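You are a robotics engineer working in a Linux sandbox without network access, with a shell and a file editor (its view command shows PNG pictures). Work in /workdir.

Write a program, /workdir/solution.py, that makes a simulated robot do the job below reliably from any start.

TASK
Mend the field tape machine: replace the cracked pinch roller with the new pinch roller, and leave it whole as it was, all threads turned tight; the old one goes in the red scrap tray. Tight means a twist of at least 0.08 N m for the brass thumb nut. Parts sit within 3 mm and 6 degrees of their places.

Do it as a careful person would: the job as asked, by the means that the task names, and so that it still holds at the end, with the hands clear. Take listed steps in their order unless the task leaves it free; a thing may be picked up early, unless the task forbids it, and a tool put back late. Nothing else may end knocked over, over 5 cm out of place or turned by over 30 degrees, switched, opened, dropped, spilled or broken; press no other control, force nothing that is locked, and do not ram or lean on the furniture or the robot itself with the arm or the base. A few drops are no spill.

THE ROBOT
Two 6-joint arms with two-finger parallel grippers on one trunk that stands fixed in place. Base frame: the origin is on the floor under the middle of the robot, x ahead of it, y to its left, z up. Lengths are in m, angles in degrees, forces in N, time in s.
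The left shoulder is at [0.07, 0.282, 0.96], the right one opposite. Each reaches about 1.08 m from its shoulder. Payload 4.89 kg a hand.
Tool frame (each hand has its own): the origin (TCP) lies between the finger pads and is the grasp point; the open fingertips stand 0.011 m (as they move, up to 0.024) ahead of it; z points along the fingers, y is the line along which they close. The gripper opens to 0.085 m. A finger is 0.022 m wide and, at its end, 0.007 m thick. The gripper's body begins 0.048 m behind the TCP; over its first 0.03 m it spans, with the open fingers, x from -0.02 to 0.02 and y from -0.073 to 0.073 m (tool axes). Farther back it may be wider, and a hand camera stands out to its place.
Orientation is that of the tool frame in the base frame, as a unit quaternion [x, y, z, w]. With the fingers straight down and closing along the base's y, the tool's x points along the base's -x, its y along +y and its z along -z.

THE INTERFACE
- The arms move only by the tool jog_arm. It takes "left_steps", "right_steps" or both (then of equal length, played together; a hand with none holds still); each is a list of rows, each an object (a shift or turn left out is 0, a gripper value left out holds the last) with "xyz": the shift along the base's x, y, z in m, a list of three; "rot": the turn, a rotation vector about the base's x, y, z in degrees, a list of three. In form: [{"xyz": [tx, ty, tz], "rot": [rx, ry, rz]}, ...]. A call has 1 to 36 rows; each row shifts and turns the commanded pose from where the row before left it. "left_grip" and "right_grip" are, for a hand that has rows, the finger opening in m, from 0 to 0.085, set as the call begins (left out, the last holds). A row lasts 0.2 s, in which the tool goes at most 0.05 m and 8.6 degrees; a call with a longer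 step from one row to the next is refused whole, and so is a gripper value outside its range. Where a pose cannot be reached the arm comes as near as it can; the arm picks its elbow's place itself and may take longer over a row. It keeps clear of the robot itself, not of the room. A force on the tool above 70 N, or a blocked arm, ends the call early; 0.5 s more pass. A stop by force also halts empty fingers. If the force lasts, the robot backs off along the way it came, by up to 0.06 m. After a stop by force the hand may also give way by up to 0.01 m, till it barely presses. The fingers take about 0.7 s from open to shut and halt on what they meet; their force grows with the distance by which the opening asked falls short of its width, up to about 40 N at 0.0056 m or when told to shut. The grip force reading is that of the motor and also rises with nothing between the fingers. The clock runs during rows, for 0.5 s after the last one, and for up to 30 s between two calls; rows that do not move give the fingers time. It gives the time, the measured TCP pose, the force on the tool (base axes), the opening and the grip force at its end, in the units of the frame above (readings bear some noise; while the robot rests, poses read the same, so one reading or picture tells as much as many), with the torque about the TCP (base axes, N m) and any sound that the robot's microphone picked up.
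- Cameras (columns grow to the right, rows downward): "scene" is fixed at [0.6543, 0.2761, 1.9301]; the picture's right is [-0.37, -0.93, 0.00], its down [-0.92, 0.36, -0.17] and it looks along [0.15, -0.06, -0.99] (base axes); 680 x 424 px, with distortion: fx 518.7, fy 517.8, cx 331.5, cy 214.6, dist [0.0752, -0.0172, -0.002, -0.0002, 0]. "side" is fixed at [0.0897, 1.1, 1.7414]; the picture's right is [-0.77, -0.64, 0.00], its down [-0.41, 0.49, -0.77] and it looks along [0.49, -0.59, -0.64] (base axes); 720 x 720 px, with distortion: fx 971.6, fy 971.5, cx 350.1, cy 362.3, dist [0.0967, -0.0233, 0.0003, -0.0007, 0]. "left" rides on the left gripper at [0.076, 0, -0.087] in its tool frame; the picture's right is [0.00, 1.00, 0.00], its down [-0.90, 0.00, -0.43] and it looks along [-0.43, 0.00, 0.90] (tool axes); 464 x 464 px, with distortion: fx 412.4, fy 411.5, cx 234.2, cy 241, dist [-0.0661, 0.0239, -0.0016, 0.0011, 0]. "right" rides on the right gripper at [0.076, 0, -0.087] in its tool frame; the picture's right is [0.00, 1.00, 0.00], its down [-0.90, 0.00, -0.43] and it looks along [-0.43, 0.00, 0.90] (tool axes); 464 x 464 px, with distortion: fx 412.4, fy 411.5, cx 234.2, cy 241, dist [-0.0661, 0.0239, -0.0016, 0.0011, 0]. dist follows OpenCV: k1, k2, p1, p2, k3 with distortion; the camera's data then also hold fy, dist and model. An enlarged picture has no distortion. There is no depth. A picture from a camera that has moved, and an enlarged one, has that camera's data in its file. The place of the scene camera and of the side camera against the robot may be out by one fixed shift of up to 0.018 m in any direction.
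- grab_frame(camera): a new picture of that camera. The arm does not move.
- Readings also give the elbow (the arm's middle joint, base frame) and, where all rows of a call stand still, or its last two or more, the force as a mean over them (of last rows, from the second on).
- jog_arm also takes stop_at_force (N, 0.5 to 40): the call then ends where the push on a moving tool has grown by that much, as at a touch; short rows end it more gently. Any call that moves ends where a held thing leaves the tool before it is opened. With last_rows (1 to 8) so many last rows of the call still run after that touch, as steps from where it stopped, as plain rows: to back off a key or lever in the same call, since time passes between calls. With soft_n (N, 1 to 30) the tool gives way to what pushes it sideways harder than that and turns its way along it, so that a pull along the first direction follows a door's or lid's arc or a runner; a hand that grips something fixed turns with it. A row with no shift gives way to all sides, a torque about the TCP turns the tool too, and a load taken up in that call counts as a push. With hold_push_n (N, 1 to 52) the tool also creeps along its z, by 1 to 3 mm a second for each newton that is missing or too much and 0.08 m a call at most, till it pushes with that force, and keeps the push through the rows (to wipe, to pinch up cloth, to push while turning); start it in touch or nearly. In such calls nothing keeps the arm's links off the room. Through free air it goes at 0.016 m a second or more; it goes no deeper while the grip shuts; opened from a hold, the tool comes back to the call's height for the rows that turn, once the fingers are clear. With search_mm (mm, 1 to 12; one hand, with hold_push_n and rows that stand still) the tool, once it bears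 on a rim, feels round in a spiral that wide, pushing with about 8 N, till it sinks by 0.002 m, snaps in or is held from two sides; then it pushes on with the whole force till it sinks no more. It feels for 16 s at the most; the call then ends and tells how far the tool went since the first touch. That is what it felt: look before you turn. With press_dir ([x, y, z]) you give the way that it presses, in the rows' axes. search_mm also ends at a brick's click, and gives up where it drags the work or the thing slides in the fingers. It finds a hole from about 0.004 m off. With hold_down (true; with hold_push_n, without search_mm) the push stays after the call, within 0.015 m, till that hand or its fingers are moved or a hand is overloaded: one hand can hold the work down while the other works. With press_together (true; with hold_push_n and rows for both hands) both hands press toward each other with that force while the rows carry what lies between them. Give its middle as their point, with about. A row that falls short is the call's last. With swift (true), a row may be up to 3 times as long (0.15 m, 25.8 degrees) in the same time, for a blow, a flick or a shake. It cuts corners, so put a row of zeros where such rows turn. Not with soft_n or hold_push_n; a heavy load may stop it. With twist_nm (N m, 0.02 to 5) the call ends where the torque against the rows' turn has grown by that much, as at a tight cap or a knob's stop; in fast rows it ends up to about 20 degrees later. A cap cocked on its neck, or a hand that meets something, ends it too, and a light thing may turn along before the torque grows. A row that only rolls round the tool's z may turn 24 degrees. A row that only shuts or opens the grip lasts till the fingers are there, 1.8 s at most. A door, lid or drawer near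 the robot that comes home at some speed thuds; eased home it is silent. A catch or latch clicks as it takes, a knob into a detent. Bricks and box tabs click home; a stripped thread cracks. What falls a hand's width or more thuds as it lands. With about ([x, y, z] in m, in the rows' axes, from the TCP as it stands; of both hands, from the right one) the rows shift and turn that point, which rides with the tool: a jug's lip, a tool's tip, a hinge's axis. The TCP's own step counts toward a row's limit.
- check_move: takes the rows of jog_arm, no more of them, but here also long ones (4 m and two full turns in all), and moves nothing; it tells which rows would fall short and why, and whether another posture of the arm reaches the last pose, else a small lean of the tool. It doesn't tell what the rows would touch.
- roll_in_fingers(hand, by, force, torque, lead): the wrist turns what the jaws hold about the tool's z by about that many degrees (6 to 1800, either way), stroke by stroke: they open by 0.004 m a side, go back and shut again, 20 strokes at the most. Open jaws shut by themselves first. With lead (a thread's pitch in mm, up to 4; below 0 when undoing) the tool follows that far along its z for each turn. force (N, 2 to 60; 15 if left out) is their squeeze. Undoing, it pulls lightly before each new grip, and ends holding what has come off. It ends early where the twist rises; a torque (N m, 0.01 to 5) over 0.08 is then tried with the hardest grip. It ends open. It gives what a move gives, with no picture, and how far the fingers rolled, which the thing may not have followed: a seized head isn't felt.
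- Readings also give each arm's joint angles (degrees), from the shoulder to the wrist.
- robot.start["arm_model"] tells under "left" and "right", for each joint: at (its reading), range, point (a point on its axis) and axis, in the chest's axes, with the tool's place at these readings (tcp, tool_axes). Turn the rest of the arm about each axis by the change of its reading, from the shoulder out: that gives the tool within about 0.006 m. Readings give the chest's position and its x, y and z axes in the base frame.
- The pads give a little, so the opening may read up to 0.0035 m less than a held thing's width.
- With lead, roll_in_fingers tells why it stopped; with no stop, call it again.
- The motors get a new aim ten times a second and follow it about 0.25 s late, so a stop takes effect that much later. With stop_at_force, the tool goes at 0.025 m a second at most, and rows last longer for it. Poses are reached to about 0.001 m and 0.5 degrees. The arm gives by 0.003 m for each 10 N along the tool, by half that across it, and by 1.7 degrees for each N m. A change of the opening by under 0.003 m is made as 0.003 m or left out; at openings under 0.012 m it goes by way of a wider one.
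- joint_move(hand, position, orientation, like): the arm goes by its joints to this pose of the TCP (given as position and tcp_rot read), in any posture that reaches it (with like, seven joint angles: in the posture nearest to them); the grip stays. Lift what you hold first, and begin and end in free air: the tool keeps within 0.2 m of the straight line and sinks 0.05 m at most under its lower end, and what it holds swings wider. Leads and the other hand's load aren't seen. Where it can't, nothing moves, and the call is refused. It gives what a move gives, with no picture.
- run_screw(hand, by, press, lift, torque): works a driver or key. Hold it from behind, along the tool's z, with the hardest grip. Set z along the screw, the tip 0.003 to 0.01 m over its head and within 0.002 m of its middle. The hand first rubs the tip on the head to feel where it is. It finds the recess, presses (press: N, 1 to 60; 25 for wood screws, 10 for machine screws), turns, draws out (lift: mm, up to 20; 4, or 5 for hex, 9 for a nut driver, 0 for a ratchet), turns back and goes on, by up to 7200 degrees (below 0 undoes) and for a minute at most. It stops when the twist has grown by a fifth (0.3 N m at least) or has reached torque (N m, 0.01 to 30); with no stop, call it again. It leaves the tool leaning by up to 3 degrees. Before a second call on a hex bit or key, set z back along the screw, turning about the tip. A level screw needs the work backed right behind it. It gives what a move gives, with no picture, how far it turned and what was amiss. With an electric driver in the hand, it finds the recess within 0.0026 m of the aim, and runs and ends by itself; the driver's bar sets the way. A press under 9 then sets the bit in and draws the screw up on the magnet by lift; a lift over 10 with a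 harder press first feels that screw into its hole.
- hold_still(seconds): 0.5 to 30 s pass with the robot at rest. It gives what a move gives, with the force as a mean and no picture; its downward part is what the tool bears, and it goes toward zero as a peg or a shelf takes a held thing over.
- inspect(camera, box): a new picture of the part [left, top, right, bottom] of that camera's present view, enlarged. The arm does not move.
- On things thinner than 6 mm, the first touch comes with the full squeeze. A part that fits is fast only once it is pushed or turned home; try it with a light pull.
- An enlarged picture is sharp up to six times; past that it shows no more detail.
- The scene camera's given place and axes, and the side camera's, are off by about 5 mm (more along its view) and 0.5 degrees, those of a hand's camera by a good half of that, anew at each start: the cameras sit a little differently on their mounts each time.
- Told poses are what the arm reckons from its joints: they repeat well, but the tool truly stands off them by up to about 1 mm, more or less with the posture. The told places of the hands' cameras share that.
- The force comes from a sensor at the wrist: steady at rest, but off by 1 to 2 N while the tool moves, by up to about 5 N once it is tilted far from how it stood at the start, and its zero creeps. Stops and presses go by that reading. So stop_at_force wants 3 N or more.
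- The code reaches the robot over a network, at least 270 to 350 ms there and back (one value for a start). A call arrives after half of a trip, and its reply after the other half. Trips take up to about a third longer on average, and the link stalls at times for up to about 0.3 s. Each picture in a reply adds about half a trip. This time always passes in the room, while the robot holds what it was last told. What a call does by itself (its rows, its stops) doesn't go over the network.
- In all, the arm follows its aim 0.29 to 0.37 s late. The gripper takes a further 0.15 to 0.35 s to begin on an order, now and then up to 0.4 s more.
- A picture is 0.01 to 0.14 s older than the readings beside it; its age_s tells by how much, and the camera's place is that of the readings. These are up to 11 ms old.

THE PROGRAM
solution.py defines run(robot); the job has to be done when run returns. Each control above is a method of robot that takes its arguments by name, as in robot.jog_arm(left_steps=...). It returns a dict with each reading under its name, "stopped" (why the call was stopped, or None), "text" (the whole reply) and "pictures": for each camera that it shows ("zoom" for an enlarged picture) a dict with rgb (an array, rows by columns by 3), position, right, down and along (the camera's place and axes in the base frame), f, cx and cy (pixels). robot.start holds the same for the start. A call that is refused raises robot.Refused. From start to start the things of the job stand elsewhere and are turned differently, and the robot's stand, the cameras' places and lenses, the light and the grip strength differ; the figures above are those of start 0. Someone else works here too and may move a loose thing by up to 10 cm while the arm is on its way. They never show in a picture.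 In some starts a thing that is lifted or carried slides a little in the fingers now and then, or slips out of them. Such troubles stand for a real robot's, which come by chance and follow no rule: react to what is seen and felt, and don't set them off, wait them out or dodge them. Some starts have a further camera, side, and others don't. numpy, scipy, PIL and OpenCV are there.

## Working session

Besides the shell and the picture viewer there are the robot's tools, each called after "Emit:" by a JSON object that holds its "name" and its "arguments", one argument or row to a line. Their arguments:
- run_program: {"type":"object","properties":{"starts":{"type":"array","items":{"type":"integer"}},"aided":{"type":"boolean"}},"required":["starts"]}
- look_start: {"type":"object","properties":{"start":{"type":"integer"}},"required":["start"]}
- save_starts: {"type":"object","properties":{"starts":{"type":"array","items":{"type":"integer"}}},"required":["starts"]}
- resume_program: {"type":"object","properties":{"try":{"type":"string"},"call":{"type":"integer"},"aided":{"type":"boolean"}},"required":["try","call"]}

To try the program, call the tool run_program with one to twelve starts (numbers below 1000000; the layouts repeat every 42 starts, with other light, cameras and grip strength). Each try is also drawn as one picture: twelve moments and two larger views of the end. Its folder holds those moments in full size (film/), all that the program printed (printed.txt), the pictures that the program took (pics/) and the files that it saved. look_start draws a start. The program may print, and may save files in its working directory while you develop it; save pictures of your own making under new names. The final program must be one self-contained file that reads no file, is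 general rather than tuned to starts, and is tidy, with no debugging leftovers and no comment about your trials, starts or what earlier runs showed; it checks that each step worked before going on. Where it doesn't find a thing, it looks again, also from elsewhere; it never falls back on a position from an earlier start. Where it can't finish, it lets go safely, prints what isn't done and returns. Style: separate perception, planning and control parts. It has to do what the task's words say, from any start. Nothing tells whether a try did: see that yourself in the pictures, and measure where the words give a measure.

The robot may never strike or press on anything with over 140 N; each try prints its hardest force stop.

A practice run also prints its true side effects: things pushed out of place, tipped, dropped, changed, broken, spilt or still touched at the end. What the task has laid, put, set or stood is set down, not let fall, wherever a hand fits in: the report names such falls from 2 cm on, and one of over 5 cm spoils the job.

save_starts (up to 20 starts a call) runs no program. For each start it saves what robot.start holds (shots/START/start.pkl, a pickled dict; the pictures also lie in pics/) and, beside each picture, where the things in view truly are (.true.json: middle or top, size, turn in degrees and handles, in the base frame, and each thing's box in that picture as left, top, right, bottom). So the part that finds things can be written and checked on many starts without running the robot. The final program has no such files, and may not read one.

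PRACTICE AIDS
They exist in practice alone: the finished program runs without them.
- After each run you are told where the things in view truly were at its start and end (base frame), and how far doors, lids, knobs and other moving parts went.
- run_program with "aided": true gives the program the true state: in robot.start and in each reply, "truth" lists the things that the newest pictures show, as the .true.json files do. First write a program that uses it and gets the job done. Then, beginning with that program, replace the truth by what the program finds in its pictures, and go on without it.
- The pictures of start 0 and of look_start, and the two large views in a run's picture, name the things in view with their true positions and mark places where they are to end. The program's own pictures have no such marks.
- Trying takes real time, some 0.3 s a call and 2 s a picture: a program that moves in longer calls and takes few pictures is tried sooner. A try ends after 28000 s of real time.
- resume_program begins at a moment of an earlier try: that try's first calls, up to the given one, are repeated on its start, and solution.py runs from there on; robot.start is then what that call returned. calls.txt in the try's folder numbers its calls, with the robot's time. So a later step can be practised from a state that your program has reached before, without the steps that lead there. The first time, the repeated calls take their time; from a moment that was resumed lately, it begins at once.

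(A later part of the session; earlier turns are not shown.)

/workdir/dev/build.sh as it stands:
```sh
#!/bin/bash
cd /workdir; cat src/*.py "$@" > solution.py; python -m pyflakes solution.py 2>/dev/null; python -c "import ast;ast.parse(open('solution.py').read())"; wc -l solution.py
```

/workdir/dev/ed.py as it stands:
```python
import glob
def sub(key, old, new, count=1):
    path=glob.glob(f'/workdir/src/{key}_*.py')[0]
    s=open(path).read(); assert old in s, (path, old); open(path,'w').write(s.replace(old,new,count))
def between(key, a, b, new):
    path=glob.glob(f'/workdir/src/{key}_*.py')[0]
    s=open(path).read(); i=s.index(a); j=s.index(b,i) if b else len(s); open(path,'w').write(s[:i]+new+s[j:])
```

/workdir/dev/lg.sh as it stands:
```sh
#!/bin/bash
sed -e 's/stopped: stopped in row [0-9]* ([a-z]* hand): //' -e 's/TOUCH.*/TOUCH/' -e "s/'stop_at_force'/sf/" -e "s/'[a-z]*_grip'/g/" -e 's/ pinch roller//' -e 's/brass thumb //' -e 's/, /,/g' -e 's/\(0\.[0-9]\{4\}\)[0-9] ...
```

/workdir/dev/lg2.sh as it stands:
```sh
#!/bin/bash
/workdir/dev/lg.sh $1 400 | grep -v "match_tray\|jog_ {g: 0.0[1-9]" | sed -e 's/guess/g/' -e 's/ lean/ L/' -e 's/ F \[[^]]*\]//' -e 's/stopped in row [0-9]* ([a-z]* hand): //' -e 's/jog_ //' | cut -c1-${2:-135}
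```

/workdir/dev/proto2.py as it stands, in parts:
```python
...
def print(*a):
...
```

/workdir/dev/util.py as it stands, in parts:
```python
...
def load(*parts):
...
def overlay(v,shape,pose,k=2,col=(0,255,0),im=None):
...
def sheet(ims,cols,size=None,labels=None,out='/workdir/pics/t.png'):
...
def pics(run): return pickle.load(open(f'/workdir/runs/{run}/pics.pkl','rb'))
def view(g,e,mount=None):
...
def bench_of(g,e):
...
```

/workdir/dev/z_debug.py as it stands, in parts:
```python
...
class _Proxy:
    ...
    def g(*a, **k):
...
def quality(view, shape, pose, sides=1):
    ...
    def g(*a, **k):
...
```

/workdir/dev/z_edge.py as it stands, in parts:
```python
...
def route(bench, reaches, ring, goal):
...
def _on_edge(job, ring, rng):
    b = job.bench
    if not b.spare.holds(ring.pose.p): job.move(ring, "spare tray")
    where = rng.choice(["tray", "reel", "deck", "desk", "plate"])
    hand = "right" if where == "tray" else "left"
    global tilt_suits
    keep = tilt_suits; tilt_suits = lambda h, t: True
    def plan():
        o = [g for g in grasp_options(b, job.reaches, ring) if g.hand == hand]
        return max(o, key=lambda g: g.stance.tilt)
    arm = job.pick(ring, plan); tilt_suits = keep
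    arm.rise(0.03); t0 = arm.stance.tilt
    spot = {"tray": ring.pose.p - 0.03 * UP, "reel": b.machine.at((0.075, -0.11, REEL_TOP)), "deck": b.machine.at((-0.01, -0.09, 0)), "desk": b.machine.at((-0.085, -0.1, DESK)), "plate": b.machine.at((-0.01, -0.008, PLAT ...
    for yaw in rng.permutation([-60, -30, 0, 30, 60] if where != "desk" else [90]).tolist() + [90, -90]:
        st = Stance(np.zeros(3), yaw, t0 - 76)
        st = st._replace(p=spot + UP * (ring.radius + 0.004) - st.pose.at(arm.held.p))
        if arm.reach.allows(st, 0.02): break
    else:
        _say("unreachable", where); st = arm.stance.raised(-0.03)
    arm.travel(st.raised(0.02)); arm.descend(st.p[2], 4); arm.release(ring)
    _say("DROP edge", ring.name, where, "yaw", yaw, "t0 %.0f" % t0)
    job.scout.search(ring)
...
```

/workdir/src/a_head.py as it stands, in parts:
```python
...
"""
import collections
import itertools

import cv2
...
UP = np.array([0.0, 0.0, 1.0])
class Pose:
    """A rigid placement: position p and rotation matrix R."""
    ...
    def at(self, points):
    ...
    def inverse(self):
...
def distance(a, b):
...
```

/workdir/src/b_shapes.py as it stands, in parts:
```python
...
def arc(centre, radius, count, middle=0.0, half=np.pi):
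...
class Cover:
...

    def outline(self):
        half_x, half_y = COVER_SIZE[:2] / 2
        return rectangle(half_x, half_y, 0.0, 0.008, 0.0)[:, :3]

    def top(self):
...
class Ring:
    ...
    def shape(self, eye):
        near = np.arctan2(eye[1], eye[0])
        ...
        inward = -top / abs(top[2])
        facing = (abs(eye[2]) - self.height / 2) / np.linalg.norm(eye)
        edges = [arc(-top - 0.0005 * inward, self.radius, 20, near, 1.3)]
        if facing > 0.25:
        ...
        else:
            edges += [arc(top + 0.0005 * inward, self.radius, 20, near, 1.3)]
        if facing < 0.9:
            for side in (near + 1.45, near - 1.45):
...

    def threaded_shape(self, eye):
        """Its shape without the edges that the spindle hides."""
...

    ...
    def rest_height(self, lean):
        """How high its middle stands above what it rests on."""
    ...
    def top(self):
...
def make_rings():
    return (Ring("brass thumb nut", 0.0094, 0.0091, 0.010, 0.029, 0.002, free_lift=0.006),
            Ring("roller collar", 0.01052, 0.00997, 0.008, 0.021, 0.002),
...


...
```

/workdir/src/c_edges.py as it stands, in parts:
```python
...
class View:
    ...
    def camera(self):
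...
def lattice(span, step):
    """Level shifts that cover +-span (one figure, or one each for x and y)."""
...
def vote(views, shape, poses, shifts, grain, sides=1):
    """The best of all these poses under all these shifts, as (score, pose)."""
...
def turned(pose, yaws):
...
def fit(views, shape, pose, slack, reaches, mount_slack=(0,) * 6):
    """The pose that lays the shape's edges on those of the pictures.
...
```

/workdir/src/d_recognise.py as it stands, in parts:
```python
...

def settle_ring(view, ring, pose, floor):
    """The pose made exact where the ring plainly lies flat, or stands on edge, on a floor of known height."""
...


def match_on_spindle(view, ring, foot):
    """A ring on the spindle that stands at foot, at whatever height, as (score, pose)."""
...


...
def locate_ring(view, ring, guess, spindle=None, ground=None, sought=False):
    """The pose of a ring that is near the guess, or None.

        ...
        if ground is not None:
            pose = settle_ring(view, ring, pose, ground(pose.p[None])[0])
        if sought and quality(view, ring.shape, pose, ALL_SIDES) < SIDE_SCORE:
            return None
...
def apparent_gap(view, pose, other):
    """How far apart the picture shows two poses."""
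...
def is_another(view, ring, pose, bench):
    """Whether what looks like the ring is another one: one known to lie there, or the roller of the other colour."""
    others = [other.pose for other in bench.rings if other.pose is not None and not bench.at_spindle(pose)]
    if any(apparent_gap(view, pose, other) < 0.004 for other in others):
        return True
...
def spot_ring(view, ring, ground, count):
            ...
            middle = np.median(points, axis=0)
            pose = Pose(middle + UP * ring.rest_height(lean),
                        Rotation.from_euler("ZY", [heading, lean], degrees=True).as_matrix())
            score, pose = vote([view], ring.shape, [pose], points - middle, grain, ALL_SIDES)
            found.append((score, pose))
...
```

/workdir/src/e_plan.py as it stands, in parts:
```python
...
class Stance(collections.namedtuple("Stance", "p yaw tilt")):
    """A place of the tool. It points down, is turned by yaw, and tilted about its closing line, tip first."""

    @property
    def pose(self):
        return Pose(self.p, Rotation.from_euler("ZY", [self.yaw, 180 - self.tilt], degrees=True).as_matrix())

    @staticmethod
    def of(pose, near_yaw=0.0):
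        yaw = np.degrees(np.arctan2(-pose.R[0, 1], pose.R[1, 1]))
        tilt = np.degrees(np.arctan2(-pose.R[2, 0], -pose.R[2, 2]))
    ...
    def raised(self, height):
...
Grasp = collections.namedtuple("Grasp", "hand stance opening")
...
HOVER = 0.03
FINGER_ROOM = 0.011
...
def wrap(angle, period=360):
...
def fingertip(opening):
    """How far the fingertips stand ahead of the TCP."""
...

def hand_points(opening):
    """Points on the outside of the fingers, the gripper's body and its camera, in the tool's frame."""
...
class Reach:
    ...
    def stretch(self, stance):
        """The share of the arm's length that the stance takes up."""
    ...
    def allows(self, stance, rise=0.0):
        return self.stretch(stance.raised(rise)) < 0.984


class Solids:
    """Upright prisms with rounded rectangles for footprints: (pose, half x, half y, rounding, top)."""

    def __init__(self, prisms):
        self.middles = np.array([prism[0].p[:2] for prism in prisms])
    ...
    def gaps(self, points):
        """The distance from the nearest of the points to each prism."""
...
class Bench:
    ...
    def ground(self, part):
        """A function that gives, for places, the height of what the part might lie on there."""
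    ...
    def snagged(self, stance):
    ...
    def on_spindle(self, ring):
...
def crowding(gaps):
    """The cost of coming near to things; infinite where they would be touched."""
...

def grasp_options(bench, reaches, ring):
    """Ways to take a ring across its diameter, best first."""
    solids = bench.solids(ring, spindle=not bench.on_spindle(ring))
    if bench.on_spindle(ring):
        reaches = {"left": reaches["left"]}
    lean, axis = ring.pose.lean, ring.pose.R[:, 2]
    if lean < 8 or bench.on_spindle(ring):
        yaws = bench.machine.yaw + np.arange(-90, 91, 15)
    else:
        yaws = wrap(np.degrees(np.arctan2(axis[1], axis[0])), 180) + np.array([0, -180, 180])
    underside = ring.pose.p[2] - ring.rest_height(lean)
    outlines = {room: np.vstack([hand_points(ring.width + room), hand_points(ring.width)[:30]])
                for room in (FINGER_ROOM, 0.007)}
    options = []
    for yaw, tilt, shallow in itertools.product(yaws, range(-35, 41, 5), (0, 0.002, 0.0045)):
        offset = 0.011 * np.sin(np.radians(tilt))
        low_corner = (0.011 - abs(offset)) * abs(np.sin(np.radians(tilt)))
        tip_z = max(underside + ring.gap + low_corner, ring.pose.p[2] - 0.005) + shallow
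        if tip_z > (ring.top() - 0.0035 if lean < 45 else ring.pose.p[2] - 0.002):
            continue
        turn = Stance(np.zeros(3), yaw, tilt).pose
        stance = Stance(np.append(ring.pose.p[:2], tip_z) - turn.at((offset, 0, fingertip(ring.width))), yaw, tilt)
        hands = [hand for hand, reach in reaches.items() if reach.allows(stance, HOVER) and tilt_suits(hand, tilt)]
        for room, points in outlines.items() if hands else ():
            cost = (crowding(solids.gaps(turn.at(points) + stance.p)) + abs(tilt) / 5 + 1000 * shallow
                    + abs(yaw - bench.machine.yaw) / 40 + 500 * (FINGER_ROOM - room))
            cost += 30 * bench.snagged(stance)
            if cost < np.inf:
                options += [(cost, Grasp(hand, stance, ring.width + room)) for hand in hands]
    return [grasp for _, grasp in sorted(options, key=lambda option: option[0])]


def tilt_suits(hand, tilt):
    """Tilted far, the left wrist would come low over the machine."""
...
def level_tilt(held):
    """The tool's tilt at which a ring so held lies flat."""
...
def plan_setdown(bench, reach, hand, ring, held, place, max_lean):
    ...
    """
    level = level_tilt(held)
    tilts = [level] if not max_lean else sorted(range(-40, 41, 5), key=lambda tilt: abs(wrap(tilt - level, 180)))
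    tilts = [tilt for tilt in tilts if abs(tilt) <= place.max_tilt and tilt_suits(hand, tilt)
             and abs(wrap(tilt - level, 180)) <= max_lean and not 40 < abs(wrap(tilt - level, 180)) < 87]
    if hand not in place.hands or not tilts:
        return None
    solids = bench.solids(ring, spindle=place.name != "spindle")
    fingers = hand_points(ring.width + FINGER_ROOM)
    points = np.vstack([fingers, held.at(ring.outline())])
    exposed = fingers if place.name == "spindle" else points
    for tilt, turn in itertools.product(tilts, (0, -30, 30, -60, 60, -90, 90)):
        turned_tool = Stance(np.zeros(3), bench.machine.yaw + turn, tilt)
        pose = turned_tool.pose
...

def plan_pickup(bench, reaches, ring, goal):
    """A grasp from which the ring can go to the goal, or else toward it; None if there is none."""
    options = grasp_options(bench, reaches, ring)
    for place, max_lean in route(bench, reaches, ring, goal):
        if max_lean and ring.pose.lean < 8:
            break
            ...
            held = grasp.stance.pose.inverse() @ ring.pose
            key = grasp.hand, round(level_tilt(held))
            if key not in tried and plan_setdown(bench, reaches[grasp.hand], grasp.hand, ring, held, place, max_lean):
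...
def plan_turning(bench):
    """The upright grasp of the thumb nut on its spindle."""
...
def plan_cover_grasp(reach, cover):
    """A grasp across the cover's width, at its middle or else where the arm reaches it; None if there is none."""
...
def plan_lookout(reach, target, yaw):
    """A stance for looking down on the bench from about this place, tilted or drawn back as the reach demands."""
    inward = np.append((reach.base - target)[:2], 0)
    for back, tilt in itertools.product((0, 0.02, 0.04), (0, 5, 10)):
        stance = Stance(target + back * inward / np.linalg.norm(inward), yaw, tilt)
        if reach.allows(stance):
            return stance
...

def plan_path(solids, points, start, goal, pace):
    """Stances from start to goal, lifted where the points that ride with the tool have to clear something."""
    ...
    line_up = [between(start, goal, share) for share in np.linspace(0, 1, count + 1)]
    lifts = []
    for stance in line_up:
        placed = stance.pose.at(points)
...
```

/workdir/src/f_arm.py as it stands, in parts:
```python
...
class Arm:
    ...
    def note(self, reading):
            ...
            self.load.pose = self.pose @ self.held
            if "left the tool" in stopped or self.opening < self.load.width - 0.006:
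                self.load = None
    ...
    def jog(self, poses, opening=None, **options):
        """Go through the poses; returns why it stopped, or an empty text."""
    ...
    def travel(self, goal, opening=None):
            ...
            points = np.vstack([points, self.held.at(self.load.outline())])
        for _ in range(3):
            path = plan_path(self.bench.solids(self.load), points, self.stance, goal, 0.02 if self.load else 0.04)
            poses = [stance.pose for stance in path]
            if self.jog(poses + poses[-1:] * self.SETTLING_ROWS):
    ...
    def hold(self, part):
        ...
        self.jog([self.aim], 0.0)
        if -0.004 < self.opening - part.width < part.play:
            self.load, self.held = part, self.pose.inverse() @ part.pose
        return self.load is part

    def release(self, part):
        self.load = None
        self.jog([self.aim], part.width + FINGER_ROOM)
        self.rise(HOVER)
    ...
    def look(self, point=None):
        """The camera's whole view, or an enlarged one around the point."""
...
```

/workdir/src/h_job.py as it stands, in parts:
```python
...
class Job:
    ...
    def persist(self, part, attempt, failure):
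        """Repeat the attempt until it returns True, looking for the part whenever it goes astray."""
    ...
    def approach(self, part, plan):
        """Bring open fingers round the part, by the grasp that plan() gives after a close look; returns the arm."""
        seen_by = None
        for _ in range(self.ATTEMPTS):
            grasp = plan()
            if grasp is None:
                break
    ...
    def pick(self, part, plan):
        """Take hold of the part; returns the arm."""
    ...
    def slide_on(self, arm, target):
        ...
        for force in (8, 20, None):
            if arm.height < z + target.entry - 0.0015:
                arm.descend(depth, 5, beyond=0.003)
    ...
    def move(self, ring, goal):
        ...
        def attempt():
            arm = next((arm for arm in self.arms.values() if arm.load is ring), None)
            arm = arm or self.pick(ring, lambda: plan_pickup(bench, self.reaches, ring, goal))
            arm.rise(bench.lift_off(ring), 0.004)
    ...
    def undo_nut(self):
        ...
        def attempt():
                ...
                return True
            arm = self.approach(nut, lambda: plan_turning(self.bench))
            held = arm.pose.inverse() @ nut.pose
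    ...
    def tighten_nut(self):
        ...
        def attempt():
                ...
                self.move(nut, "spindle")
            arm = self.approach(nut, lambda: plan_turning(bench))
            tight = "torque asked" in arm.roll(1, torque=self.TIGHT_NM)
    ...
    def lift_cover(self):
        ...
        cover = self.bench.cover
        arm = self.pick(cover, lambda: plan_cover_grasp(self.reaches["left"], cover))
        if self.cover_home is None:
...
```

```bash
cd /workdir && python - <<'E'
import sys; sys.path.insert(0,'dev')
from ed import *
# resting match
between('d','def settle_ring(','def match_on_spindle(','''def attitude(heading, lean):
    return Rotation.from_euler("ZY", [heading, lean], degrees=True).as_matrix()


def match_resting(view, ring, guess, ground):
    """A ring near the guess that lies flat, or stands on edge, on the ground there, as (score, pose)."""
    lean, turns = (0, [0]) if guess.lean < 55 else (90, range(-12, 13, 3))
    ray = guess.p - view.camera.p
    middle = guess.p + ray / ray[2] * (ground(guess.p[None])[0] + ring.rest_height(lean) - guess.p[2])
    poses = turned(Pose(middle, attitude(guess.heading, lean)), turns)
    _, pose = vote([view], ring.shape, poses, lattice(0.008, 0.0006), 0.0008)
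    slack = (0, 0.001, 0.001, 2, 0, 0) if lean else (0.001, 0.001, 0, 0, 0, 0)
    pose = fit([view], ring.shape, pose, slack, (0.0008, 0.0005, 0.0004))
    return quality(view, ring.shape, pose), pose


''')
sub('d','''            pose = settle_ring(view, ring, pose, ground(pose.p[None])[0])
''','''            resting = [match_resting(view, ring, start, ground) for start in (guess, pose)]
            score, pose = max(resting + [(score - 0.06, pose)], key=lambda match: match[0])
''')
sub('d','''            pose = Pose(middle + UP * ring.rest_height(lean),
                        Rotation.from_euler("ZY", [heading, lean], degrees=True).as_matrix())
''','''            pose = Pose(middle + UP * ring.rest_height(lean), attitude(heading, lean))
''')
sub('d','apparent_gap(view, pose, other) < 0.004','apparent_gap(view, pose, other) < 0.012')
sub('a','''    @property
    def lean(self):''','''    @property
    def heading(self):
        """The way that its z axis leans."""
        return np.degrees(np.arctan2(self.R[1, 2], self.R[0, 2]))

    @property
    def lean(self):''')
# widths
sub('b','''    def outline(self):
        half_x, half_y''','''    def across(self, held):
        return self.width

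    def outline(self):
        half_x, half_y''')
sub('b','''    def threaded_shape(self''','''    def across(self, held):
        """Its size between the fingers, given its pose in the tool's frame."""
        return self.height if abs(held.R[1, 2]) > 0.7 else self.width

    def threaded_shape(self''')
sub('b','free_lift=0.006)','free_lift=0.0065)')
sub('h','z + target.entry - 0.0015','z + target.entry - 0.001')
sub('f','self.opening < self.load.width - 0.006','self.opening < self.load.across(self.held) - 0.006')
sub('f','''        if -0.004 < self.opening - part.width < part.play:
            self.load, self.held = part, self.pose.inverse() @ part.pose
''','''        self.held = self.pose.inverse() @ part.pose
        if -0.004 < self.opening - part.across(self.held) < part.play:
            self.load = part
''')
sub('f','self.jog([self.aim], part.width + FINGER_ROOM)','self.jog([self.aim], part.across(self.pose.inverse() @ part.pose) + FINGER_ROOM)')
between('e','def grasp_options(','def tilt_suits(','''def grasp_options(bench, reaches, ring):
    """Ways to take a ring across its diameter or, where it stands on edge, by its faces; best first."""
    solids = bench.solids(ring, spindle=not bench.on_spindle(ring))
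    lean = ring.pose.lean
    if lean < 8 or bench.on_spindle(ring):
        yaws = bench.machine.yaw + np.arange(-90, 91, 15)
    else:
        yaws = wrap(ring.pose.heading, 180) + np.arange(-180, 181, 90 if lean > 80 else 180)
    underside = ring.pose.p[2] - ring.rest_height(lean)
    options = []
    for yaw, tilt, shallow in itertools.product(yaws, range(-35, 41, 5), (0, 0.002, 0.0045, 0.009)):
        turn = Stance(np.zeros(3), yaw, tilt).pose
        width = ring.across(turn.inverse() @ ring.pose)
        offset = 0.011 * np.sin(np.radians(tilt))
        low_corner = (0.011 - abs(offset)) * abs(np.sin(np.radians(tilt)))
        tip_z = max(underside + ring.gap + low_corner, ring.pose.p[2] - 0.005) + shallow
        if tip_z > (ring.pose.p[2] - 0.002 if lean > 45 and width == ring.width else ring.top() - 0.0035):
            continue
        stance = Stance(np.append(ring.pose.p[:2], tip_z) - turn.at((offset, 0, fingertip(width))), yaw, tilt)
        hands = [hand for hand, reach in reaches.items() if reach.allows(stance, HOVER) and tilt_suits(hand, tilt)]
        for room in (FINGER_ROOM, 0.007) if hands else ():
            points = np.vstack([hand_points(width + room), hand_points(width)[:30]])
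            cost = (crowding(solids.gaps(stance.pose.at(points))) + abs(tilt) / 5 + 1000 * shallow
                    + abs(yaw - bench.machine.yaw) / 40 + 500 * (FINGER_ROOM - room) + 30 * bench.snagged(stance))
            if cost < np.inf:
                options += [(cost, Grasp(hand, stance, width + room)) for hand in hands]
    return [grasp for _, grasp in sorted(options, key=lambda option: option[0])]


''')
between('e','    level = level_tilt(held)\n','    if hand not in place.hands','''    leans = {tilt: (Stance(np.zeros(3), 0, tilt).pose @ held).lean
             for tilt in (range(-40, 41, 5) if max_lean else [level_tilt(held)])}
    tilts = [tilt for tilt, lean in leans.items() if abs(tilt) <= place.max_tilt and tilt_suits(hand, tilt)
             and lean <= max(max_lean, 20) and not 40 < lean < 80]
    tilts.sort(key=lambda tilt: min(leans[tilt], 90 - leans[tilt]) + abs(tilt) / 20)
''')
sub('e','''    fingers = hand_points(ring.width + FINGER_ROOM)
''','''    fingers = hand_points(ring.across(held) + FINGER_ROOM)
''')
sub('e','''    for tilt, turn in itertools.product(tilts, (0, -30, 30, -60, 60, -90, 90)):
''','''    turns = (0, -30, 30, -60, 60, -90, 90)
    for tilt, turn in itertools.product(tilts, turns if ring.across(held) == ring.width else turns[::-1]):
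''')
between('e','def plan_pickup(','    for place, max_lean in route(bench, reaches, ring, goal):\n        if max_lean','''def plan_pickup(bench, reaches, hands, ring, goal):
    """A grasp by one of the hands from which the ring can go to the goal, or else toward it; or None."""
    usable = {hand: reaches[hand] for hand in hands if hand == "left" or not bench.on_spindle(ring)}
    options = grasp_options(bench, usable, ring)
''')
sub('e','key = grasp.hand, round(level_tilt(held))','key = grasp.hand, round(level_tilt(held)), ring.across(held)')
sub('e','def hand_points(opening):','@functools.lru_cache(maxsize=64)\ndef hand_points(opening):')
sub('a','import collections\n','import collections\nimport functools\n')
# reach along paths
sub('e','''        return self.stretch(stance.raised(rise)) < 0.984
''','''        return self.stretch(stance.raised(rise)) < 0.984

    def drawn_in(self, stance, back):
        """The stance, shifted toward the shoulder."""
        inward = np.append((self.base - stance.p)[:2], 0)
        return stance._replace(p=stance.p + back * inward / np.linalg.norm(inward))
''')
sub('e','''    inward = np.append((reach.base - target)[:2], 0)
    for back, tilt in itertools.product((0, 0.02, 0.04), (0, 5, 10)):
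        stance = Stance(target + back * inward / np.linalg.norm(inward), yaw, tilt)
''','''    for back, tilt in itertools.product((0, 0.02, 0.04), (0, 5, 10)):
        stance = reach.drawn_in(Stance(target, yaw, tilt), back)
''')
between('e','def plan_path(','    lifts = []\n','''def plan_path(solids, reach, points, start, goal, pace):
    """Stances from start to goal: drawn in as the reach demands, and lifted till the tool's points are clear."""
    turn = np.hypot(goal.yaw - start.yaw, goal.tilt - start.tilt)
    count = int(max(1, np.ceil(distance(start, goal) / 0.01), np.ceil(turn / 4)))
    line_up = [between(start, goal, share) for share in np.linspace(0, 1, count + 1)]
    for index, stance in enumerate(line_up[1:-1], 1):
        choices = (reach.drawn_in(stance, back) for back in np.arange(0, 0.1, 0.003))
        line_up[index] = next((choice for choice in choices if reach.stretch(choice) < 0.99), stance)
''')
sub('f','''            path = plan_path(self.bench.solids(self.load), points, self.stance, goal, 0.02 if self.load else 0.04)
''','''            path = plan_path(self.bench.solids(self.load), self.reach, points, self.stance, goal, pace)
''')
sub('f','''        for _ in range(3):
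            path =''','''        pace = 0.02 if self.load else 0.04
        for _ in range(3):
            path =''')
# one hand once it has looked
sub('h','''        """Bring open fingers round the part, by the grasp that plan() gives after a close look; returns the arm."""
        seen_by = None
        for _ in range(self.ATTEMPTS):
            grasp = plan()
''','''        """Bring open fingers round the part, by the grasp that plan(hands) gives after a close look.

        Returns the arm.
        """
        seen_by = None
        for _ in range(self.ATTEMPTS):
            grasp = (seen_by and plan([seen_by.hand])) or plan(self.arms)
''')
sub('h','lambda: plan_pickup(bench, self.reaches, ring, goal)','lambda hands: plan_pickup(bench, self.reaches, hands, ring, goal)')
sub('h','lambda: plan_turning(self.bench)','lambda _: plan_turning(self.bench)')
sub('h','lambda: plan_turning(bench)','lambda _: plan_turning(bench)')
sub('h','lambda: plan_cover_grasp(','lambda _: plan_cover_grasp(')
E
cat > dev/t18.py <<'E'
# all recorded loose-ring sightings against the truth
sys_path=__import__('sys').path.insert(0,'/workdir/dev')
from util import *
import time,sys,os
from multiprocessing import Pool
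G=load("abcdefgh"); globals().update(G)
def one(run):
    P=pics(run); o=[]
    for i,e in enumerate(P):
        if e.get('part') in (None,'head cover') or e['load']: continue
        t=e['truth'].get(e['part'])
        if not t: continue
        v=view(G,e); b=bench_of(G,e); r=[r for r in b.rings if r.name==e['part']][0]; g=Pose(*e['guess']); c=np.array(t['centre'])
        if np.linalg.norm((g.p-b.spindle)[:2])<.004: continue
        sought=r.pose is None
        if e['part'].startswith('new'): pass
        near=apparent_gap(v,g,Pose(c))<0.01
        p=locate_ring(v,r,g,b.spindle,b.ground(r))
        if p is None:
            if near: o.append((run,i,r.name[:3],near,sought,t['tilt'],None))
            continue
        o.append((run,i,r.name[:3],near,sought,t['tilt'],np.round((p.p-c)*1000,1).tolist(),round(p.lean),round(quality(v,r.shape,p),2),round(quality(v,r.shape,p,8),2),is_another(v,r,p,b) if sought else None))
    return o
if __name__=='__main__':
    cv2.setNumThreads(1)
    R=sum(Pool(4).map(one,sys.argv[1:]),[]); pickle.dump(R,open('/tmp/t18.pkl','wb'))
    T=[x for x in R if x[3]]; print(len(T),'true; worst:')
    for x in T:
        if x[6] is None or np.linalg.norm(x[6])>2 or abs(x[7]-min(x[5],180-x[5]))>5 or (x[4] and (x[9]<0.4 or x[10])): print(*x)
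    print('false:'); 
    for x in R:
        if not x[3] and x[9]>0.15 and not x[10]: print(*x)
E
nproc; time python dev/t18.py 019_start2{0,2,4,6,7} 018_start{13,17,25} 016_start21
```

```text
2
140 true; worst:
019_start20 38 cra True False 0 [2.1, 0.4, -0.2] 0 0.57 0.2 None
019_start22 56 cra True True 90 [-1.8, 0.8, 9.5] 89 0.65 -0.01 False
019_start24 42 cra True False 90 [-2.3, -2.8, 0.1] 90 0.59 0.23 None
019_start24 43 cra True False 90 [1.2, 3.4, 0.1] 90 0.53 0.05 None
019_start24 45 cra True False 90 [-1.9, -2.1, -2.6] 90 0.59 0.28 None
019_start24 51 cra True False 90 [-2.3, -2.5, 0.1] 90 0.51 0.16 None
019_start24 99 new True True 90 [0.3, 0.4, 0.1] 90 0.56 0.39 False
019_start26 37 cra True False 180 [0.0, 0.1, 0.9] 7 0.69 0.52 None
019_start26 46 new True True 90 None
019_start27 140 bra True True 90 [0.3, -0.3, -0.1] 90 0.69 0.34 False
019_start27 145 bra True False 0 None
018_start17 21 bra True True 0 [-0.1, -0.1, -0.1] 0 0.62 0.29 False
false:
019_start22 84 cra False False 90 [173.7, -226.4, 3.7] 72 0.47 0.45 None
019_start24 36 cra False True 90 [145.6, 17.1, 6.6] 77 0.51 0.34 False
019_start26 53 new False True 90 [67.3, -403.1, -71.5] 88 0.47 0.33 False
019_start26 62 new False True 90 [67.1, -403.3, -71.5] 88 0.48 0.33 False
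019_start26 71 new False True 90 [67.5, -403.3, -71.8] 88 0.49 0.33 False
019_start26 79 new False True 90 [67.2, -403.2, -71.3] 88 0.47 0.34 False
019_start26 88 new False True 90 [67.3, -403.3, -71.4] 88 0.49 0.33 False
019_start26 97 new False True 90 [67.5, -403.3, -71.4] 88 0.49 0.34 False
019_start26 106 new False True 90 [67.3, -403.4, -71.7] 88 0.49 0.33 False
019_start26 115 new False True 90 [67.6, -403.4, -71.8] 88 0.49 0.34 False
019_start26 124 new False True 90 [67.0, -403.1, -71.4] 88 0.49 0.33 False
real	0m40.800s
user	1m12.354s
sys	0m1.933s
```

```bash
cd /workdir && python - <<'E'
import sys; sys.path.insert(0,'dev')
from util import *
G=load('abcdefgh'); globals().update(G)
ims=[];lab=[]
for run,idx in (('019_start26',(53,46)),('019_start24',(36,42,43,51)),('019_start27',(140,)),('018_start17',(21,))):
  P=pics(run)
  for i in idx:
    e=P[i]; v=view(G,e); b=bench_of(G,e); r=[r for r in b.rings if r.name==e['part']][0]
    p=locate_ring(v,r,Pose(*e['guess']),b.spindle,b.ground(r))
    ims.append(overlay(v,r.shape,p or Pose(*e['guess']),k=1)); lab.append('%s %d'%(run,i))
sheet(ims,4,360,lab)
E
```

```text
(no output)
```

View /workdir/pics/t.png

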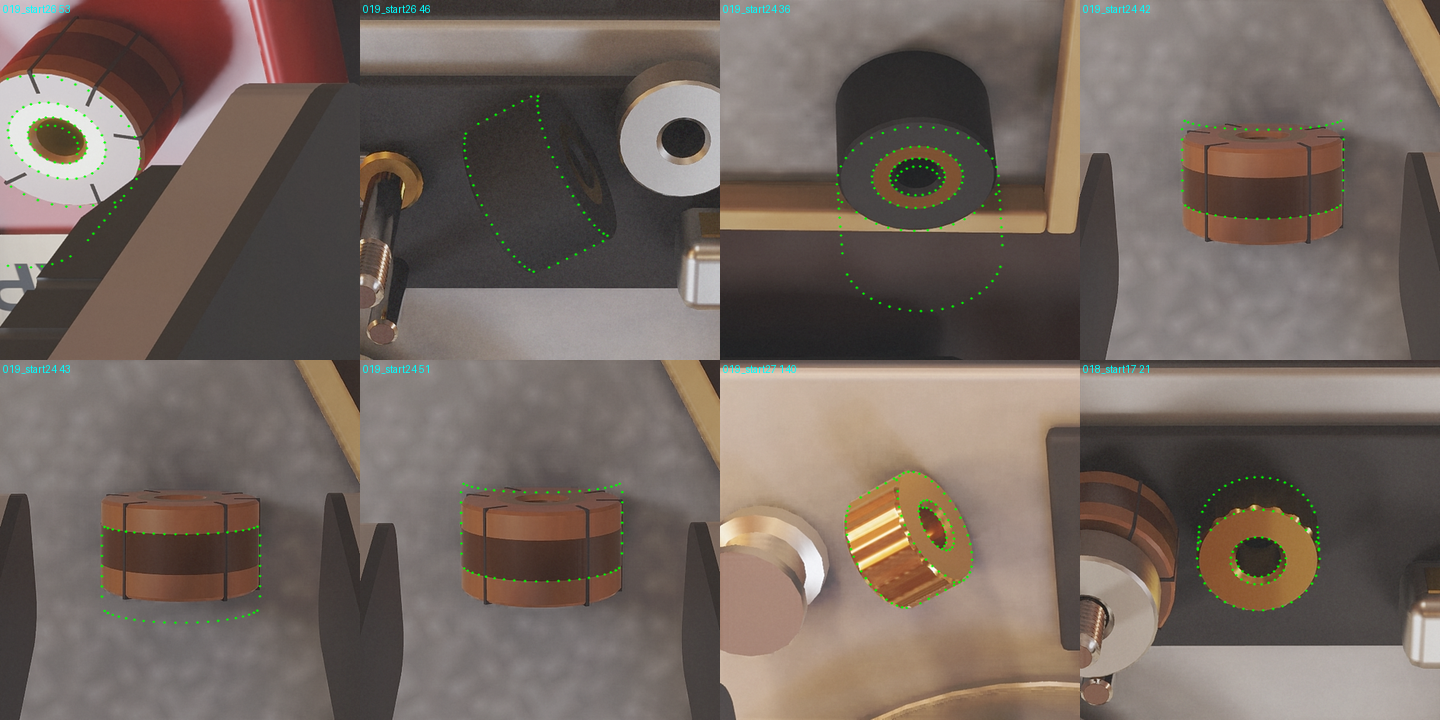

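```bash
cd /workdir && python - <<'E'
import sys; sys.path.insert(0,'dev')
from ed import *
between('b','        edges = [arc(-top - 0.0005','        if facing < 0.9:','''        rim = top + 0.0005 * inward
        edges = [arc(-rim, self.radius, 20, near, 1.3)]
        if facing > 0.06:
            edges += [arc(top, self.face, 12, near, 1.0), arc(rim, self.radius, 24, near + np.pi, 2.0)]
        else:
            edges += [arc(rim, self.radius, 20, near, 1.3)]
        if facing > 0.25:
            edges += [arc(top, 0.00425, 24), arc(top + 0.0008 * inward, 0.0034, 10, near + np.pi, 1.6)]
            edges += [arc(top, self.bush, 32)] if self.bush else []
''')
sub('d','apparent_gap(view, pose, other) < 0.012 for other in others','apparent_gap(view, pose, other) < 0.016 for other in others')
E
python dev/t18.py 019_start2{0,2,4,6,7} 018_start{13,17,25} 016_start21
```

```text
140 true; worst:
019_start20 38 cra True False 0 None
019_start22 56 cra True True 90 [-1.8, 0.8, 9.5] 89 0.65 -0.01 False
019_start24 99 new True True 90 [0.3, 0.4, 0.1] 90 0.56 0.39 False
019_start26 32 cra True True 90 [-1.5, -0.3, 3.0] 90 0.63 0.46 False
019_start26 33 cra True False 90 [0.1, 0.4, 5.9] 89 0.58 0.03 None
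019_start26 37 cra True False 180 [0.0, 0.1, 0.9] 7 0.69 0.52 None
019_start26 46 new True True 90 None
019_start27 140 bra True True 90 [0.3, -0.3, -0.1] 90 0.69 0.34 False
019_start27 145 bra True False 0 None
018_start17 21 bra True True 0 [-0.1, -0.1, -0.1] 0 0.62 0.29 False
false:
019_start22 84 cra False False 90 [173.7, -226.4, 3.7] 72 0.47 0.45 None
```

```bash
cd /workdir && python - <<'E'
import sys; sys.path.insert(0,'dev')
from ed import *
sub('d','''            score, pose = max(resting + [(score - 0.06, pose)], key=lambda match: match[0])
''','''            doubt = 0.16 if pose.lean > 80 else 0.06
            score, pose = max(resting + [(score - doubt, pose)], key=lambda match: match[0])
''')
p='/workdir/dev/z_edge.py'; s=open(p).read()
s=s.replace('def plan():','def plan(hands):').replace('return max(o, key=lambda g: g.stance.tilt)','return max(o, key=lambda g: g.stance.tilt) if o else None')
s=s.replace('''    arm = job.pick(ring, plan); tilt_suits = keep
''','''    got = []
    job.persist(ring, lambda: got.append(job.pick(ring, plan)) or True, "x"); arm = got[0]; tilt_suits = keep
''').replace('t0 - 76)','max(t0 - 76, -38))')
open(p,'w').write(s)
E
cat dev/t9.py | head -40
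```

```text
# planner over all layouts
sys_path=__import__('sys').path.insert(0,'/workdir/dev')
from util import *
import layouts,time
G=load("abcdefgh"); globals().update(G)
np.set_printoptions(suppress=True,linewidth=200)
def bench_for(s):
    T=layouts.things(s); st=pickle.load(open(f'/workdir/shots/{s}/start.pkl','rb'))
    reaches={h:Reach(st['arm_model'][h],st['chest position']) for h in('left','right')}
    b=Bench(); c=T['head cover']['centre']; b.place_machine(Pose([c[0],c[1],.83]))
    t=T.get('spare roller tray',{'centre':b.machine.at((0.05,-0.267,0)),'yaw':-90}); b.spare.pose=Pose.level([*t['centre'][:2],.755],t['yaw']+90)
    b.scrap.pose=Pose(b.machine.at((0.054,-0.415,DESK)))
    if 'new pinch roller' not in T: return None,None
    b.new.pose=Pose(T['new pinch roller']['centre'])
    b.cover.pose=b.machine@COVER_PARKED
    return b,reaches
def simulate(b,reaches,ring,goal):
    out=[]
    for i in range(4):
        g=plan_pickup(b,reaches,ring,goal)
        if g is None: return out+['NO GRASP']
        held=g.stance.pose.inverse()@ring.pose
        t=plan_carry(b,reaches,g.hand,ring,held,goal)
        ring.pose=Pose((t.stance.pose@held).p); 
        out.append('%s%d/%d%s>%s%d/%d'%(g.hand[0],g.stance.yaw,g.stance.tilt,'' if g.opening>ring.width+.01 else 'n',t.name[:3],t.stance.yaw,round(t.stance.tilt)))
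        if t.name==goal: return out
    return out+['LOOP']
if __name__=='__main__':
  for s in range(42):
    b,reaches=bench_for(s)
    if b is None: print(s,'no truth'); continue
    t0=time.time()
    o=[simulate(b,reaches,r,g) for r,g in((b.nut,'plate'),(b.collar,'plate'),(b.old,'scrap tray'),(b.new,'spindle'),(b.collar,'spindle'),(b.nut,'spindle'))]
    look=[plan_lookout(reaches[h],b.machine.at(p),y) for h,p,y in MACHINE_LOOKOUTS+TRAY_LOOKOUTS]
    print(s,b.machine.p[:2],' | '.join(' '.join(x) for x in o).replace('l0/0>pla0/0','.').replace('l0/0>spi0/0','.'),[None if l is None else l.tilt for l in look],round(time.time()-t0,1))
```

```bash
cd /workdir && sed -i "s/plan_pickup(b,reaches,ring,goal)/plan_pickup(b,reaches,reaches,ring,goal)/" dev/t9.py && python dev/t9.py | grep -c . && python dev/t9.py | grep -i "NO GRASP\|LOOP\|no truth\|None" | cut -c1-160; dev/build.sh dev/z_debug.py dev/z_edge.py
```

```text
42
1684 solution.py
```

Emit:
{"name": "run_program", "arguments": {
  "starts": [22,23,24,26],
  "aided": true
}}

```text
start 22: the program ran to its end; ended at 815 s after 260 calls; force stops 0; side effects: field roller worn on the floor; picture: runs/020_start22/film.png
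truly, at the start (base frame, m): new pinch roller middle [0.949, -0.162, 0.768], turned -68.0 degrees; head cover middle [0.861, 0.155, 0.853], turned -90.0 degrees; red scrap tray top [0.915, -0.26, 0.759], turned -90.0 degrees
truly, at the end (base frame, m): new pinch roller middle [0.949, -0.162, 0.768], turned -68.0 degrees; roller collar middle [0.848, 0.167, 0.838], turned -90.0 degrees; brass thumb nut middle [0.848, 0.207, 0.839], turned -171.0 degrees; head cover middle [0.955, 0.23, 0.866], turned -180.0 degrees; red scrap tray top [0.915, -0.26, 0.759], turned -90.0 degrees
truly, parts that move: tape eraser erase button slides from 0 (shut) to 4 (open) mm: -0 at the start, -0 to -0 on the way, -0 at the end; battery tester test button slides from 0 (shut) to 4 (open) mm: -0 at the start, -0 to -0 on the way, -0 at the end; mixer synth fader slides from 0 (shut) to 75 (open) mm: -0 at the start, -0 to -0 on the way, -0 at the end; mixer drums fader slides from 0 (shut) to 75 (open) mm: -0 at the start, -0 to -0 on the way, -0 at the end; mixer tape fader slides from 0 (shut) to 75 (open) mm: -0 at the start, -0 to -0 on the way, -0 at the end; lead tester test button slides from 0 (shut) to 4 (open) mm: -0 at the start, -0 to -0 on the way, -0 at the end
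Stopped because the cracked pinch roller wasn't found. Not done: edge cracked pinch roller, put the cracked roller in the scrap tray, edge new pinch roller, fit the new roller, edge roller collar, fit the collar, edge brass thumb nut, fit the thumb nut, tighten the thumb nut, put the cover back.
t 814.4 pictures 137 real 898

start 23: the program ran to its end; ended at 1686 s after 393 calls; force stops 0; side effects: none; picture: runs/020_start23/film.png
truly, at the start (base frame, m): new pinch roller middle [0.808, -0.154, 0.768], turned 16.0 degrees; head cover middle [0.811, 0.155, 0.853], turned -90.0 degrees; red scrap tray top [0.865, -0.26, 0.759], turned -90.0 degrees; tape machine leaflet middle [0.862, 0.545, 0.888], turned -91.0 degrees; field tape machine middle [0.869, 0.155, 0.811], turned -90.0 degrees
truly, at the end (base frame, m): 
truly, parts that move: tape eraser erase button slides from 0 (shut) to 4 (open) mm: -0 at the start, -0 to -0 on the way, -0 at the end; battery tester test button slides from 0 (shut) to 4 (open) mm: -0 at the start, -0 to -0 on the way, -0 at the end; mixer synth fader slides from 0 (shut) to 75 (open) mm: -0 at the start, -0 to -0 on the way, -0 at the end; mixer drums fader slides from 0 (shut) to 75 (open) mm: -0 at the start, -0 to -0 on the way, -0 at the end; mixer tape fader slides from 0 (shut) to 75 (open) mm: -0 at the start, -0 to -0 on the way, -0 at the end; lead tester test button slides from 0 (shut) to 4 (open) mm: -0 at the start, -0 to -0 on the way, -0 at the end
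The brass thumb nut is not where it should be; looking for it.
The brass thumb nut is not where it should be; looking for it.
Stopped because the brass thumb nut won't turn tight. Not done: tighten the thumb nut, put the cover back.
t 1685.7 pictures 108 real 1845

start 24: the program ran to its end; ended at 687 s after 199 calls; force stops 0; side effects: none; picture: runs/020_start24/film.png
truly, at the start (base frame, m): new pinch roller middle [0.879, -0.072, 0.768], turned -26.0 degrees; head cover middle [0.761, 0.155, 0.853], turned -90.0 degrees; red scrap tray top [0.815, -0.26, 0.759], turned -90.0 degrees; field tape machine middle [0.819, 0.155, 0.811], turned -90.0 degrees
truly, at the end (base frame, m): new pinch roller middle [0.72, -0.064, 0.773], turned 83.0 degrees; roller collar middle [0.745, 0.169, 0.838], turned -90.0 degrees; brass thumb nut middle [0.746, 0.206, 0.839], turned -170.0 degrees; head cover middle [0.857, 0.229, 0.866], turned 180.0 degrees; cracked pinch roller middle [0.814, -0.259, 0.766], turned -37.0 degrees; red scrap tray top [0.815, -0.26, 0.759], turned -90.0 degrees; tape machine leaflet middle [0.815, 0.55, 0.888], turned -88.0 degrees; plectrum middle [0.754, -0.529, 0.76], turned -142.0 degrees; pick dish middle [0.77, -0.53, 0.765], turned 0.0 degrees; field tape machine middle [0.819, 0.155, 0.811], turned -90.0 degrees
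truly, parts that move: tape eraser erase button slides from 0 (shut) to 4 (open) mm: -0 at the start, -0 to -0 on the way, -0 at the end; battery tester test button slides from 0 (shut) to 4 (open) mm: -0 at the start, -0 to -0 on the way, -0 at the end; mixer synth fader slides from 0 (shut) to 75 (open) mm: -0 at the start, -0 to -0 on the way, -0 at the end; mixer drums fader slides from 0 (shut) to 75 (open) mm: -0 at the start, -0 to -0 on the way, -0 at the end; mixer tape fader slides from 0 (shut) to 75 (open) mm: -0 at the start, -0 to -0 on the way, -0 at the end; lead tester test button slides from 0 (shut) to 4 (open) mm: -0 at the start, -0 to -0 on the way, -0 at the end
Stopped because the left arm can't get where it has to go. Not done: fit the new roller, edge roller collar, fit the collar, edge brass thumb nut, fit the thumb nut, tighten the thumb nut, put the cover back.
t 686.6 pictures 59 real 731

start 26: the program ran to its end; ended at 1155 s after 438 calls; force stops 0; side effects: field spacer on the floor; picture: runs/020_start26/film.png
truly, at the start (base frame, m): new pinch roller middle [0.873, -0.019, 0.768], turned 79.0 degrees; head cover middle [0.811, 0.305, 0.853], turned -90.0 degrees; red scrap tray top [0.865, -0.11, 0.759], turned -90.0 degrees; red scrap tray middle [0.865, -0.11, 0.767], turned -90.0 degrees; spare roller tray middle [0.857, 0.027, 0.761], turned -89.0 degrees; plectrum middle [0.804, -0.379, 0.76], turned -142.0 degrees; pick dish middle [0.82, -0.38, 0.765], turned 0.0 degrees
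truly, at the end (base frame, m): new pinch roller middle [0.808, 0.269, 0.844], turned 32.0 degrees; brass thumb nut middle [0.798, 0.357, 0.839], turned -145.0 degrees; head cover middle [0.907, 0.379, 0.866], turned 180.0 degrees; cracked pinch roller middle [0.862, -0.107, 0.766], turned 145.0 degrees; red scrap tray top [0.865, -0.11, 0.759], turned -90.0 degrees; field tape machine middle [0.869, 0.305, 0.811], turned -90.0 degrees
truly, parts that move: tape eraser erase button slides from 0 (shut) to 4 (open) mm: -0 at the start, -0 to -0 on the way, -0 at the end; battery tester test button slides from 0 (shut) to 4 (open) mm: -0 at the start, -0 to -0 on the way, -0 at the end; mixer synth fader slides from 0 (shut) to 75 (open) mm: -0 at the start, -0 to -0 on the way, -0 at the end; mixer drums fader slides from 0 (shut) to 75 (open) mm: -0 at the start, -0 to -0 on the way, -0 at the end; mixer tape fader slides from 0 (shut) to 75 (open) mm: -0 at the start, -0 to -0 on the way, -0 at the end; lead tester test button slides from 0 (shut) to 4 (open) mm: -0 at the start, -0 to -0 on the way, -0 at the end
The new pinch roller is not where it should be; looking for it.
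Stopped because the roller collar wasn't found. Not done: edge roller collar, fit the collar, edge brass thumb nut, fit the thumb nut, tighten the thumb nut, put the cover back.
t 1155.1 pictures 203 real 1177
```

```bash
cd /workdir; for s in 22 26; do echo == $s; dev/lg2.sh 020_start$s 150| grep -v "MISSED" | grep -B2 -A1 "DROP" | tail -4; done; echo == 24; dev/lg2.sh 020_start24 200 | tail -9; echo == 23;  dev/lg2.sh 020_start23 150 | sed -n '/DROP edge nut/,$p' | grep -v "q 0.[0-3].*MISSED\|{sf: 7}" | sed -e 's/shift \[[^]]*\]//' | tail -42
```

```text
== 22
 465.4   l {sf: 4} [0.7767,0.0738,0.7968] op 0.0249 TOUCH
 469.4   l {} [0.7768,0.074,0.8269] op 0.0357 heard: thud,thud,thud,thud
 469.4 DROP edge cracked desk yaw 90 t0 40
 474.6   l {} [0.5502,0.33,1.0997] op 0.0357 heard: thud
== 26
--
 890.0   l {sf: 4} [0.725,0.2255,0.7922] op 0.02 TOUCH
 893.9   l {} [0.7261,0.2254,0.8227] op 0.0319 heard: thud
 893.9 DROP edge roller collar desk yaw 90 t0 40
== 24
 624.5 plan_carry spare tray yaw 90 tilt 0.0
 632.0 sight #55 l new held q 0.68/-9.00 OK g [-26.9,-227.8,-46.7] shift [0.2,-3.9,7.4] L 89.7 err [0.3,-3.6,7.3] tilt 91
 634.8 sight #56 l new held q 0.72/-9.00 OK g [-26.9,-227.7,-47.1] shift [-0.1,1.7,-3.5] L 89.5 err [-0.1,-1.8,3.9] tilt 91
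 637.6 sight #57 l new held q 0.76/-9.00 OK g [-26.8,-228.1,-44.2] shift [0.1,-0.4,1.1] L 89.5 err [0.2,-2.3,4.4] tilt 91
 642.5   l {sf: 4} [0.7341,-0.0684,0.7958] op 0.014 TOUCH
 667.2   l {} [0.7194,-0.0598,0.8195] op 0.014 left hand out of reach,approached as far as the arm can: row 29 (row 29: the arm would meet the other arm; sh
 668.8   l {} [0.7206,-0.0606,0.8184] op 0.014 left hand out of reach,approached as far as the arm can: row 3 (row 3: the arm would meet the other arm; shor
 670.4   l {} [0.7205,-0.0605,0.8186] op 0.014 left hand out of reach,approached as far as the arm can: row 3 (row 3: the arm would meet the other arm; shor
 673.9   l {sf: 4} [0.7206,-0.0606,0.796] op 0.014 TOUCH
== 23
 921.5 sight #80 r nut held q 0.56/-9.00 OK g [75.3,-106.2,34.5]  L 87.1
 921.5 plan_carry spare tray yaw -0 tilt 40.0
 927.5 sight #81 r nut held q 0.62/-9.00 OK g [-28.9,-254.8,-45.4]  L 15.5
 930.5 sight #82 r nut held q 0.63/-9.00 OK g [-28.5,-255.5,-44.2]  L 15.3
 933.5 sight #83 r nut held q 0.61/-9.00 OK g [-30.3,-234.5,-43.4]  L 14.9
 939.0   r {sf: 4} [0.7753,-0.0818,0.7875] op 0.0187 TOUCH
 958.6 sight #87 r nut  q 0.84/0.73 OK g [-23.6,-236.3,-64.0]  L 0.0
 958.6 plan_pickup left yaw -0 tilt 0.0
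 974.0 sight #88 l nut  q 0.79/-9.00 OK g [-22.6,-236.2,-64.0]  L 0.0
 982.6   l {g: 0.0} [0.7841,-0.0842,0.7881] op 0.0187
 984.8 sight #89 l nut held q 0.72/-9.00 OK g [-25.0,-236.9,-52.4]  L 0.3
 984.8 plan_carry spindle yaw -0 tilt 0.1
 990.2 sight #90 l nut held q 0.66/-9.00 OK g [-4.0,-37.3,57.1]  L 0.6
 990.2 plan_carry spindle yaw -0 tilt 0.3
 996.7   l {sf: 5} [0.8072,0.1175,0.8913] op 0.0187
 998.6   l {sf: 5} [0.8073,0.1173,0.8897] op 0.0187
1002.8 sight #91 l nut  q 0.66/-9.00 OK g [-3.3,-37.0,38.3]  L 0.4
1002.8 == tighten the thumb nut
1005.7 sight #92 l nut  q 0.69/-9.00 OK g [-2.9,-36.6,33.7]  L 0.8
1079.4   l roll {'hand': 'left','by': 1800,'lead': 1.0,'force': 30,'torque': 0.15} [0.808,0.1176,0.8853] op 0.0279 fingers rolled: 1060.0 strokes: 7
1083.2 sight #93 l nut  q 0.72/-9.00 OK g [-3.0,-36.3,33.8]  L 0.7
1090.3 sight #94 l nut  q 0.63/-9.00 OK g [-2.7,-36.4,34.7]  L 0.5
1164.9   l roll {'hand': 'left','by': 1800,'lead': 1.0,'force': 30,'torque': 0.15} [0.808,0.1176,0.884] op 0.0288 fingers rolled: 1060.0 strokes: 7
1168.6 sight #95 l nut  q 0.67/-9.00 OK g [-3.0,-36.5,33.1]  L 0.3
1175.7 sight #96 l nut  q 0.65/-9.00 OK g [-2.5,-36.6,33.9]  L 0.9
1249.7   l roll {'hand': 'left','by': 1800,'lead': 1.0,'force': 30,'torque': 0.15} [0.8082,0.1185,0.8867] op 0.0284 fingers rolled: 1060.0 strokes: 7
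1253.5 sight #97 l nut  q 0.70/-9.00 OK g [-3.2,-36.6,34.5]  L 0.7
1260.6 sight #98 l nut  q 0.65/-9.00 OK g [-2.6,-35.9,33.8]  L 1.2
1334.1   l roll {'hand': 'left','by': 1800,'lead': 1.0,'force': 30,'torque': 0.15} [0.8082,0.1175,0.8853] op 0.0284 fingers rolled: 1060.0 strokes: 7
1338.1 sight #99 l nut  q 0.66/-9.00 OK g [-3.0,-35.8,35.3]  L 0.5
1345.3 sight #100 l nut  q 0.63/-9.00 OK g [-3.0,-36.4,33.4]  L 0.7
1419.6   l roll {'hand': 'left','by': 1800,'lead': 1.0,'force': 30,'torque': 0.15} [0.8071,0.1174,0.8856] op 0.0288 fingers rolled: 1060.0 strokes: 7
1423.4 sight #101 l nut  q 0.71/-9.00 OK g [-3.1,-36.4,34.2]  L 0.4
1430.6 sight #102 l nut  q 0.68/-9.00 OK g [-3.3,-36.4,33.6]  L 0.9
1504.9   l roll {'hand': 'left','by': 1800,'lead': 1.0,'force': 30,'torque': 0.15} [0.8078,0.1177,0.8862] op 0.0279 fingers rolled: 1060.0 strokes: 7
1508.6 sight #103 l nut  q 0.62/-9.00 OK g [-3.5,-36.3,34.3]  L 0.7
1515.8 sight #104 l nut  q 0.59/-9.00 OK g [-3.0,-36.6,34.7]  L 0.3
1589.6   l roll {'hand': 'left','by': 1800,'lead': 1.0,'force': 30,'torque': 0.15} [0.8083,0.118,0.8839] op 0.0288 fingers rolled: 1060.0 strokes: 7
1593.5 sight #105 l nut  q 0.68/-9.00 OK g [-3.1,-36.7,33.0]  L 0.5
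1600.6 sight #106 l nut  q 0.67/-9.00 OK g [-2.5,-36.3,33.9]  L 1.2
1674.6   l roll {'hand': 'left','by': 1800,'lead': 1.0,'force': 30,'torque': 0.15} [0.8077,0.1183,0.8868] op 0.0279 fingers rolled: 1060.0 strokes: 7
1678.5 sight #107 l nut  q 0.72/-9.00 OK g [-3.3,-36.2,35.0]  L 0.5
```

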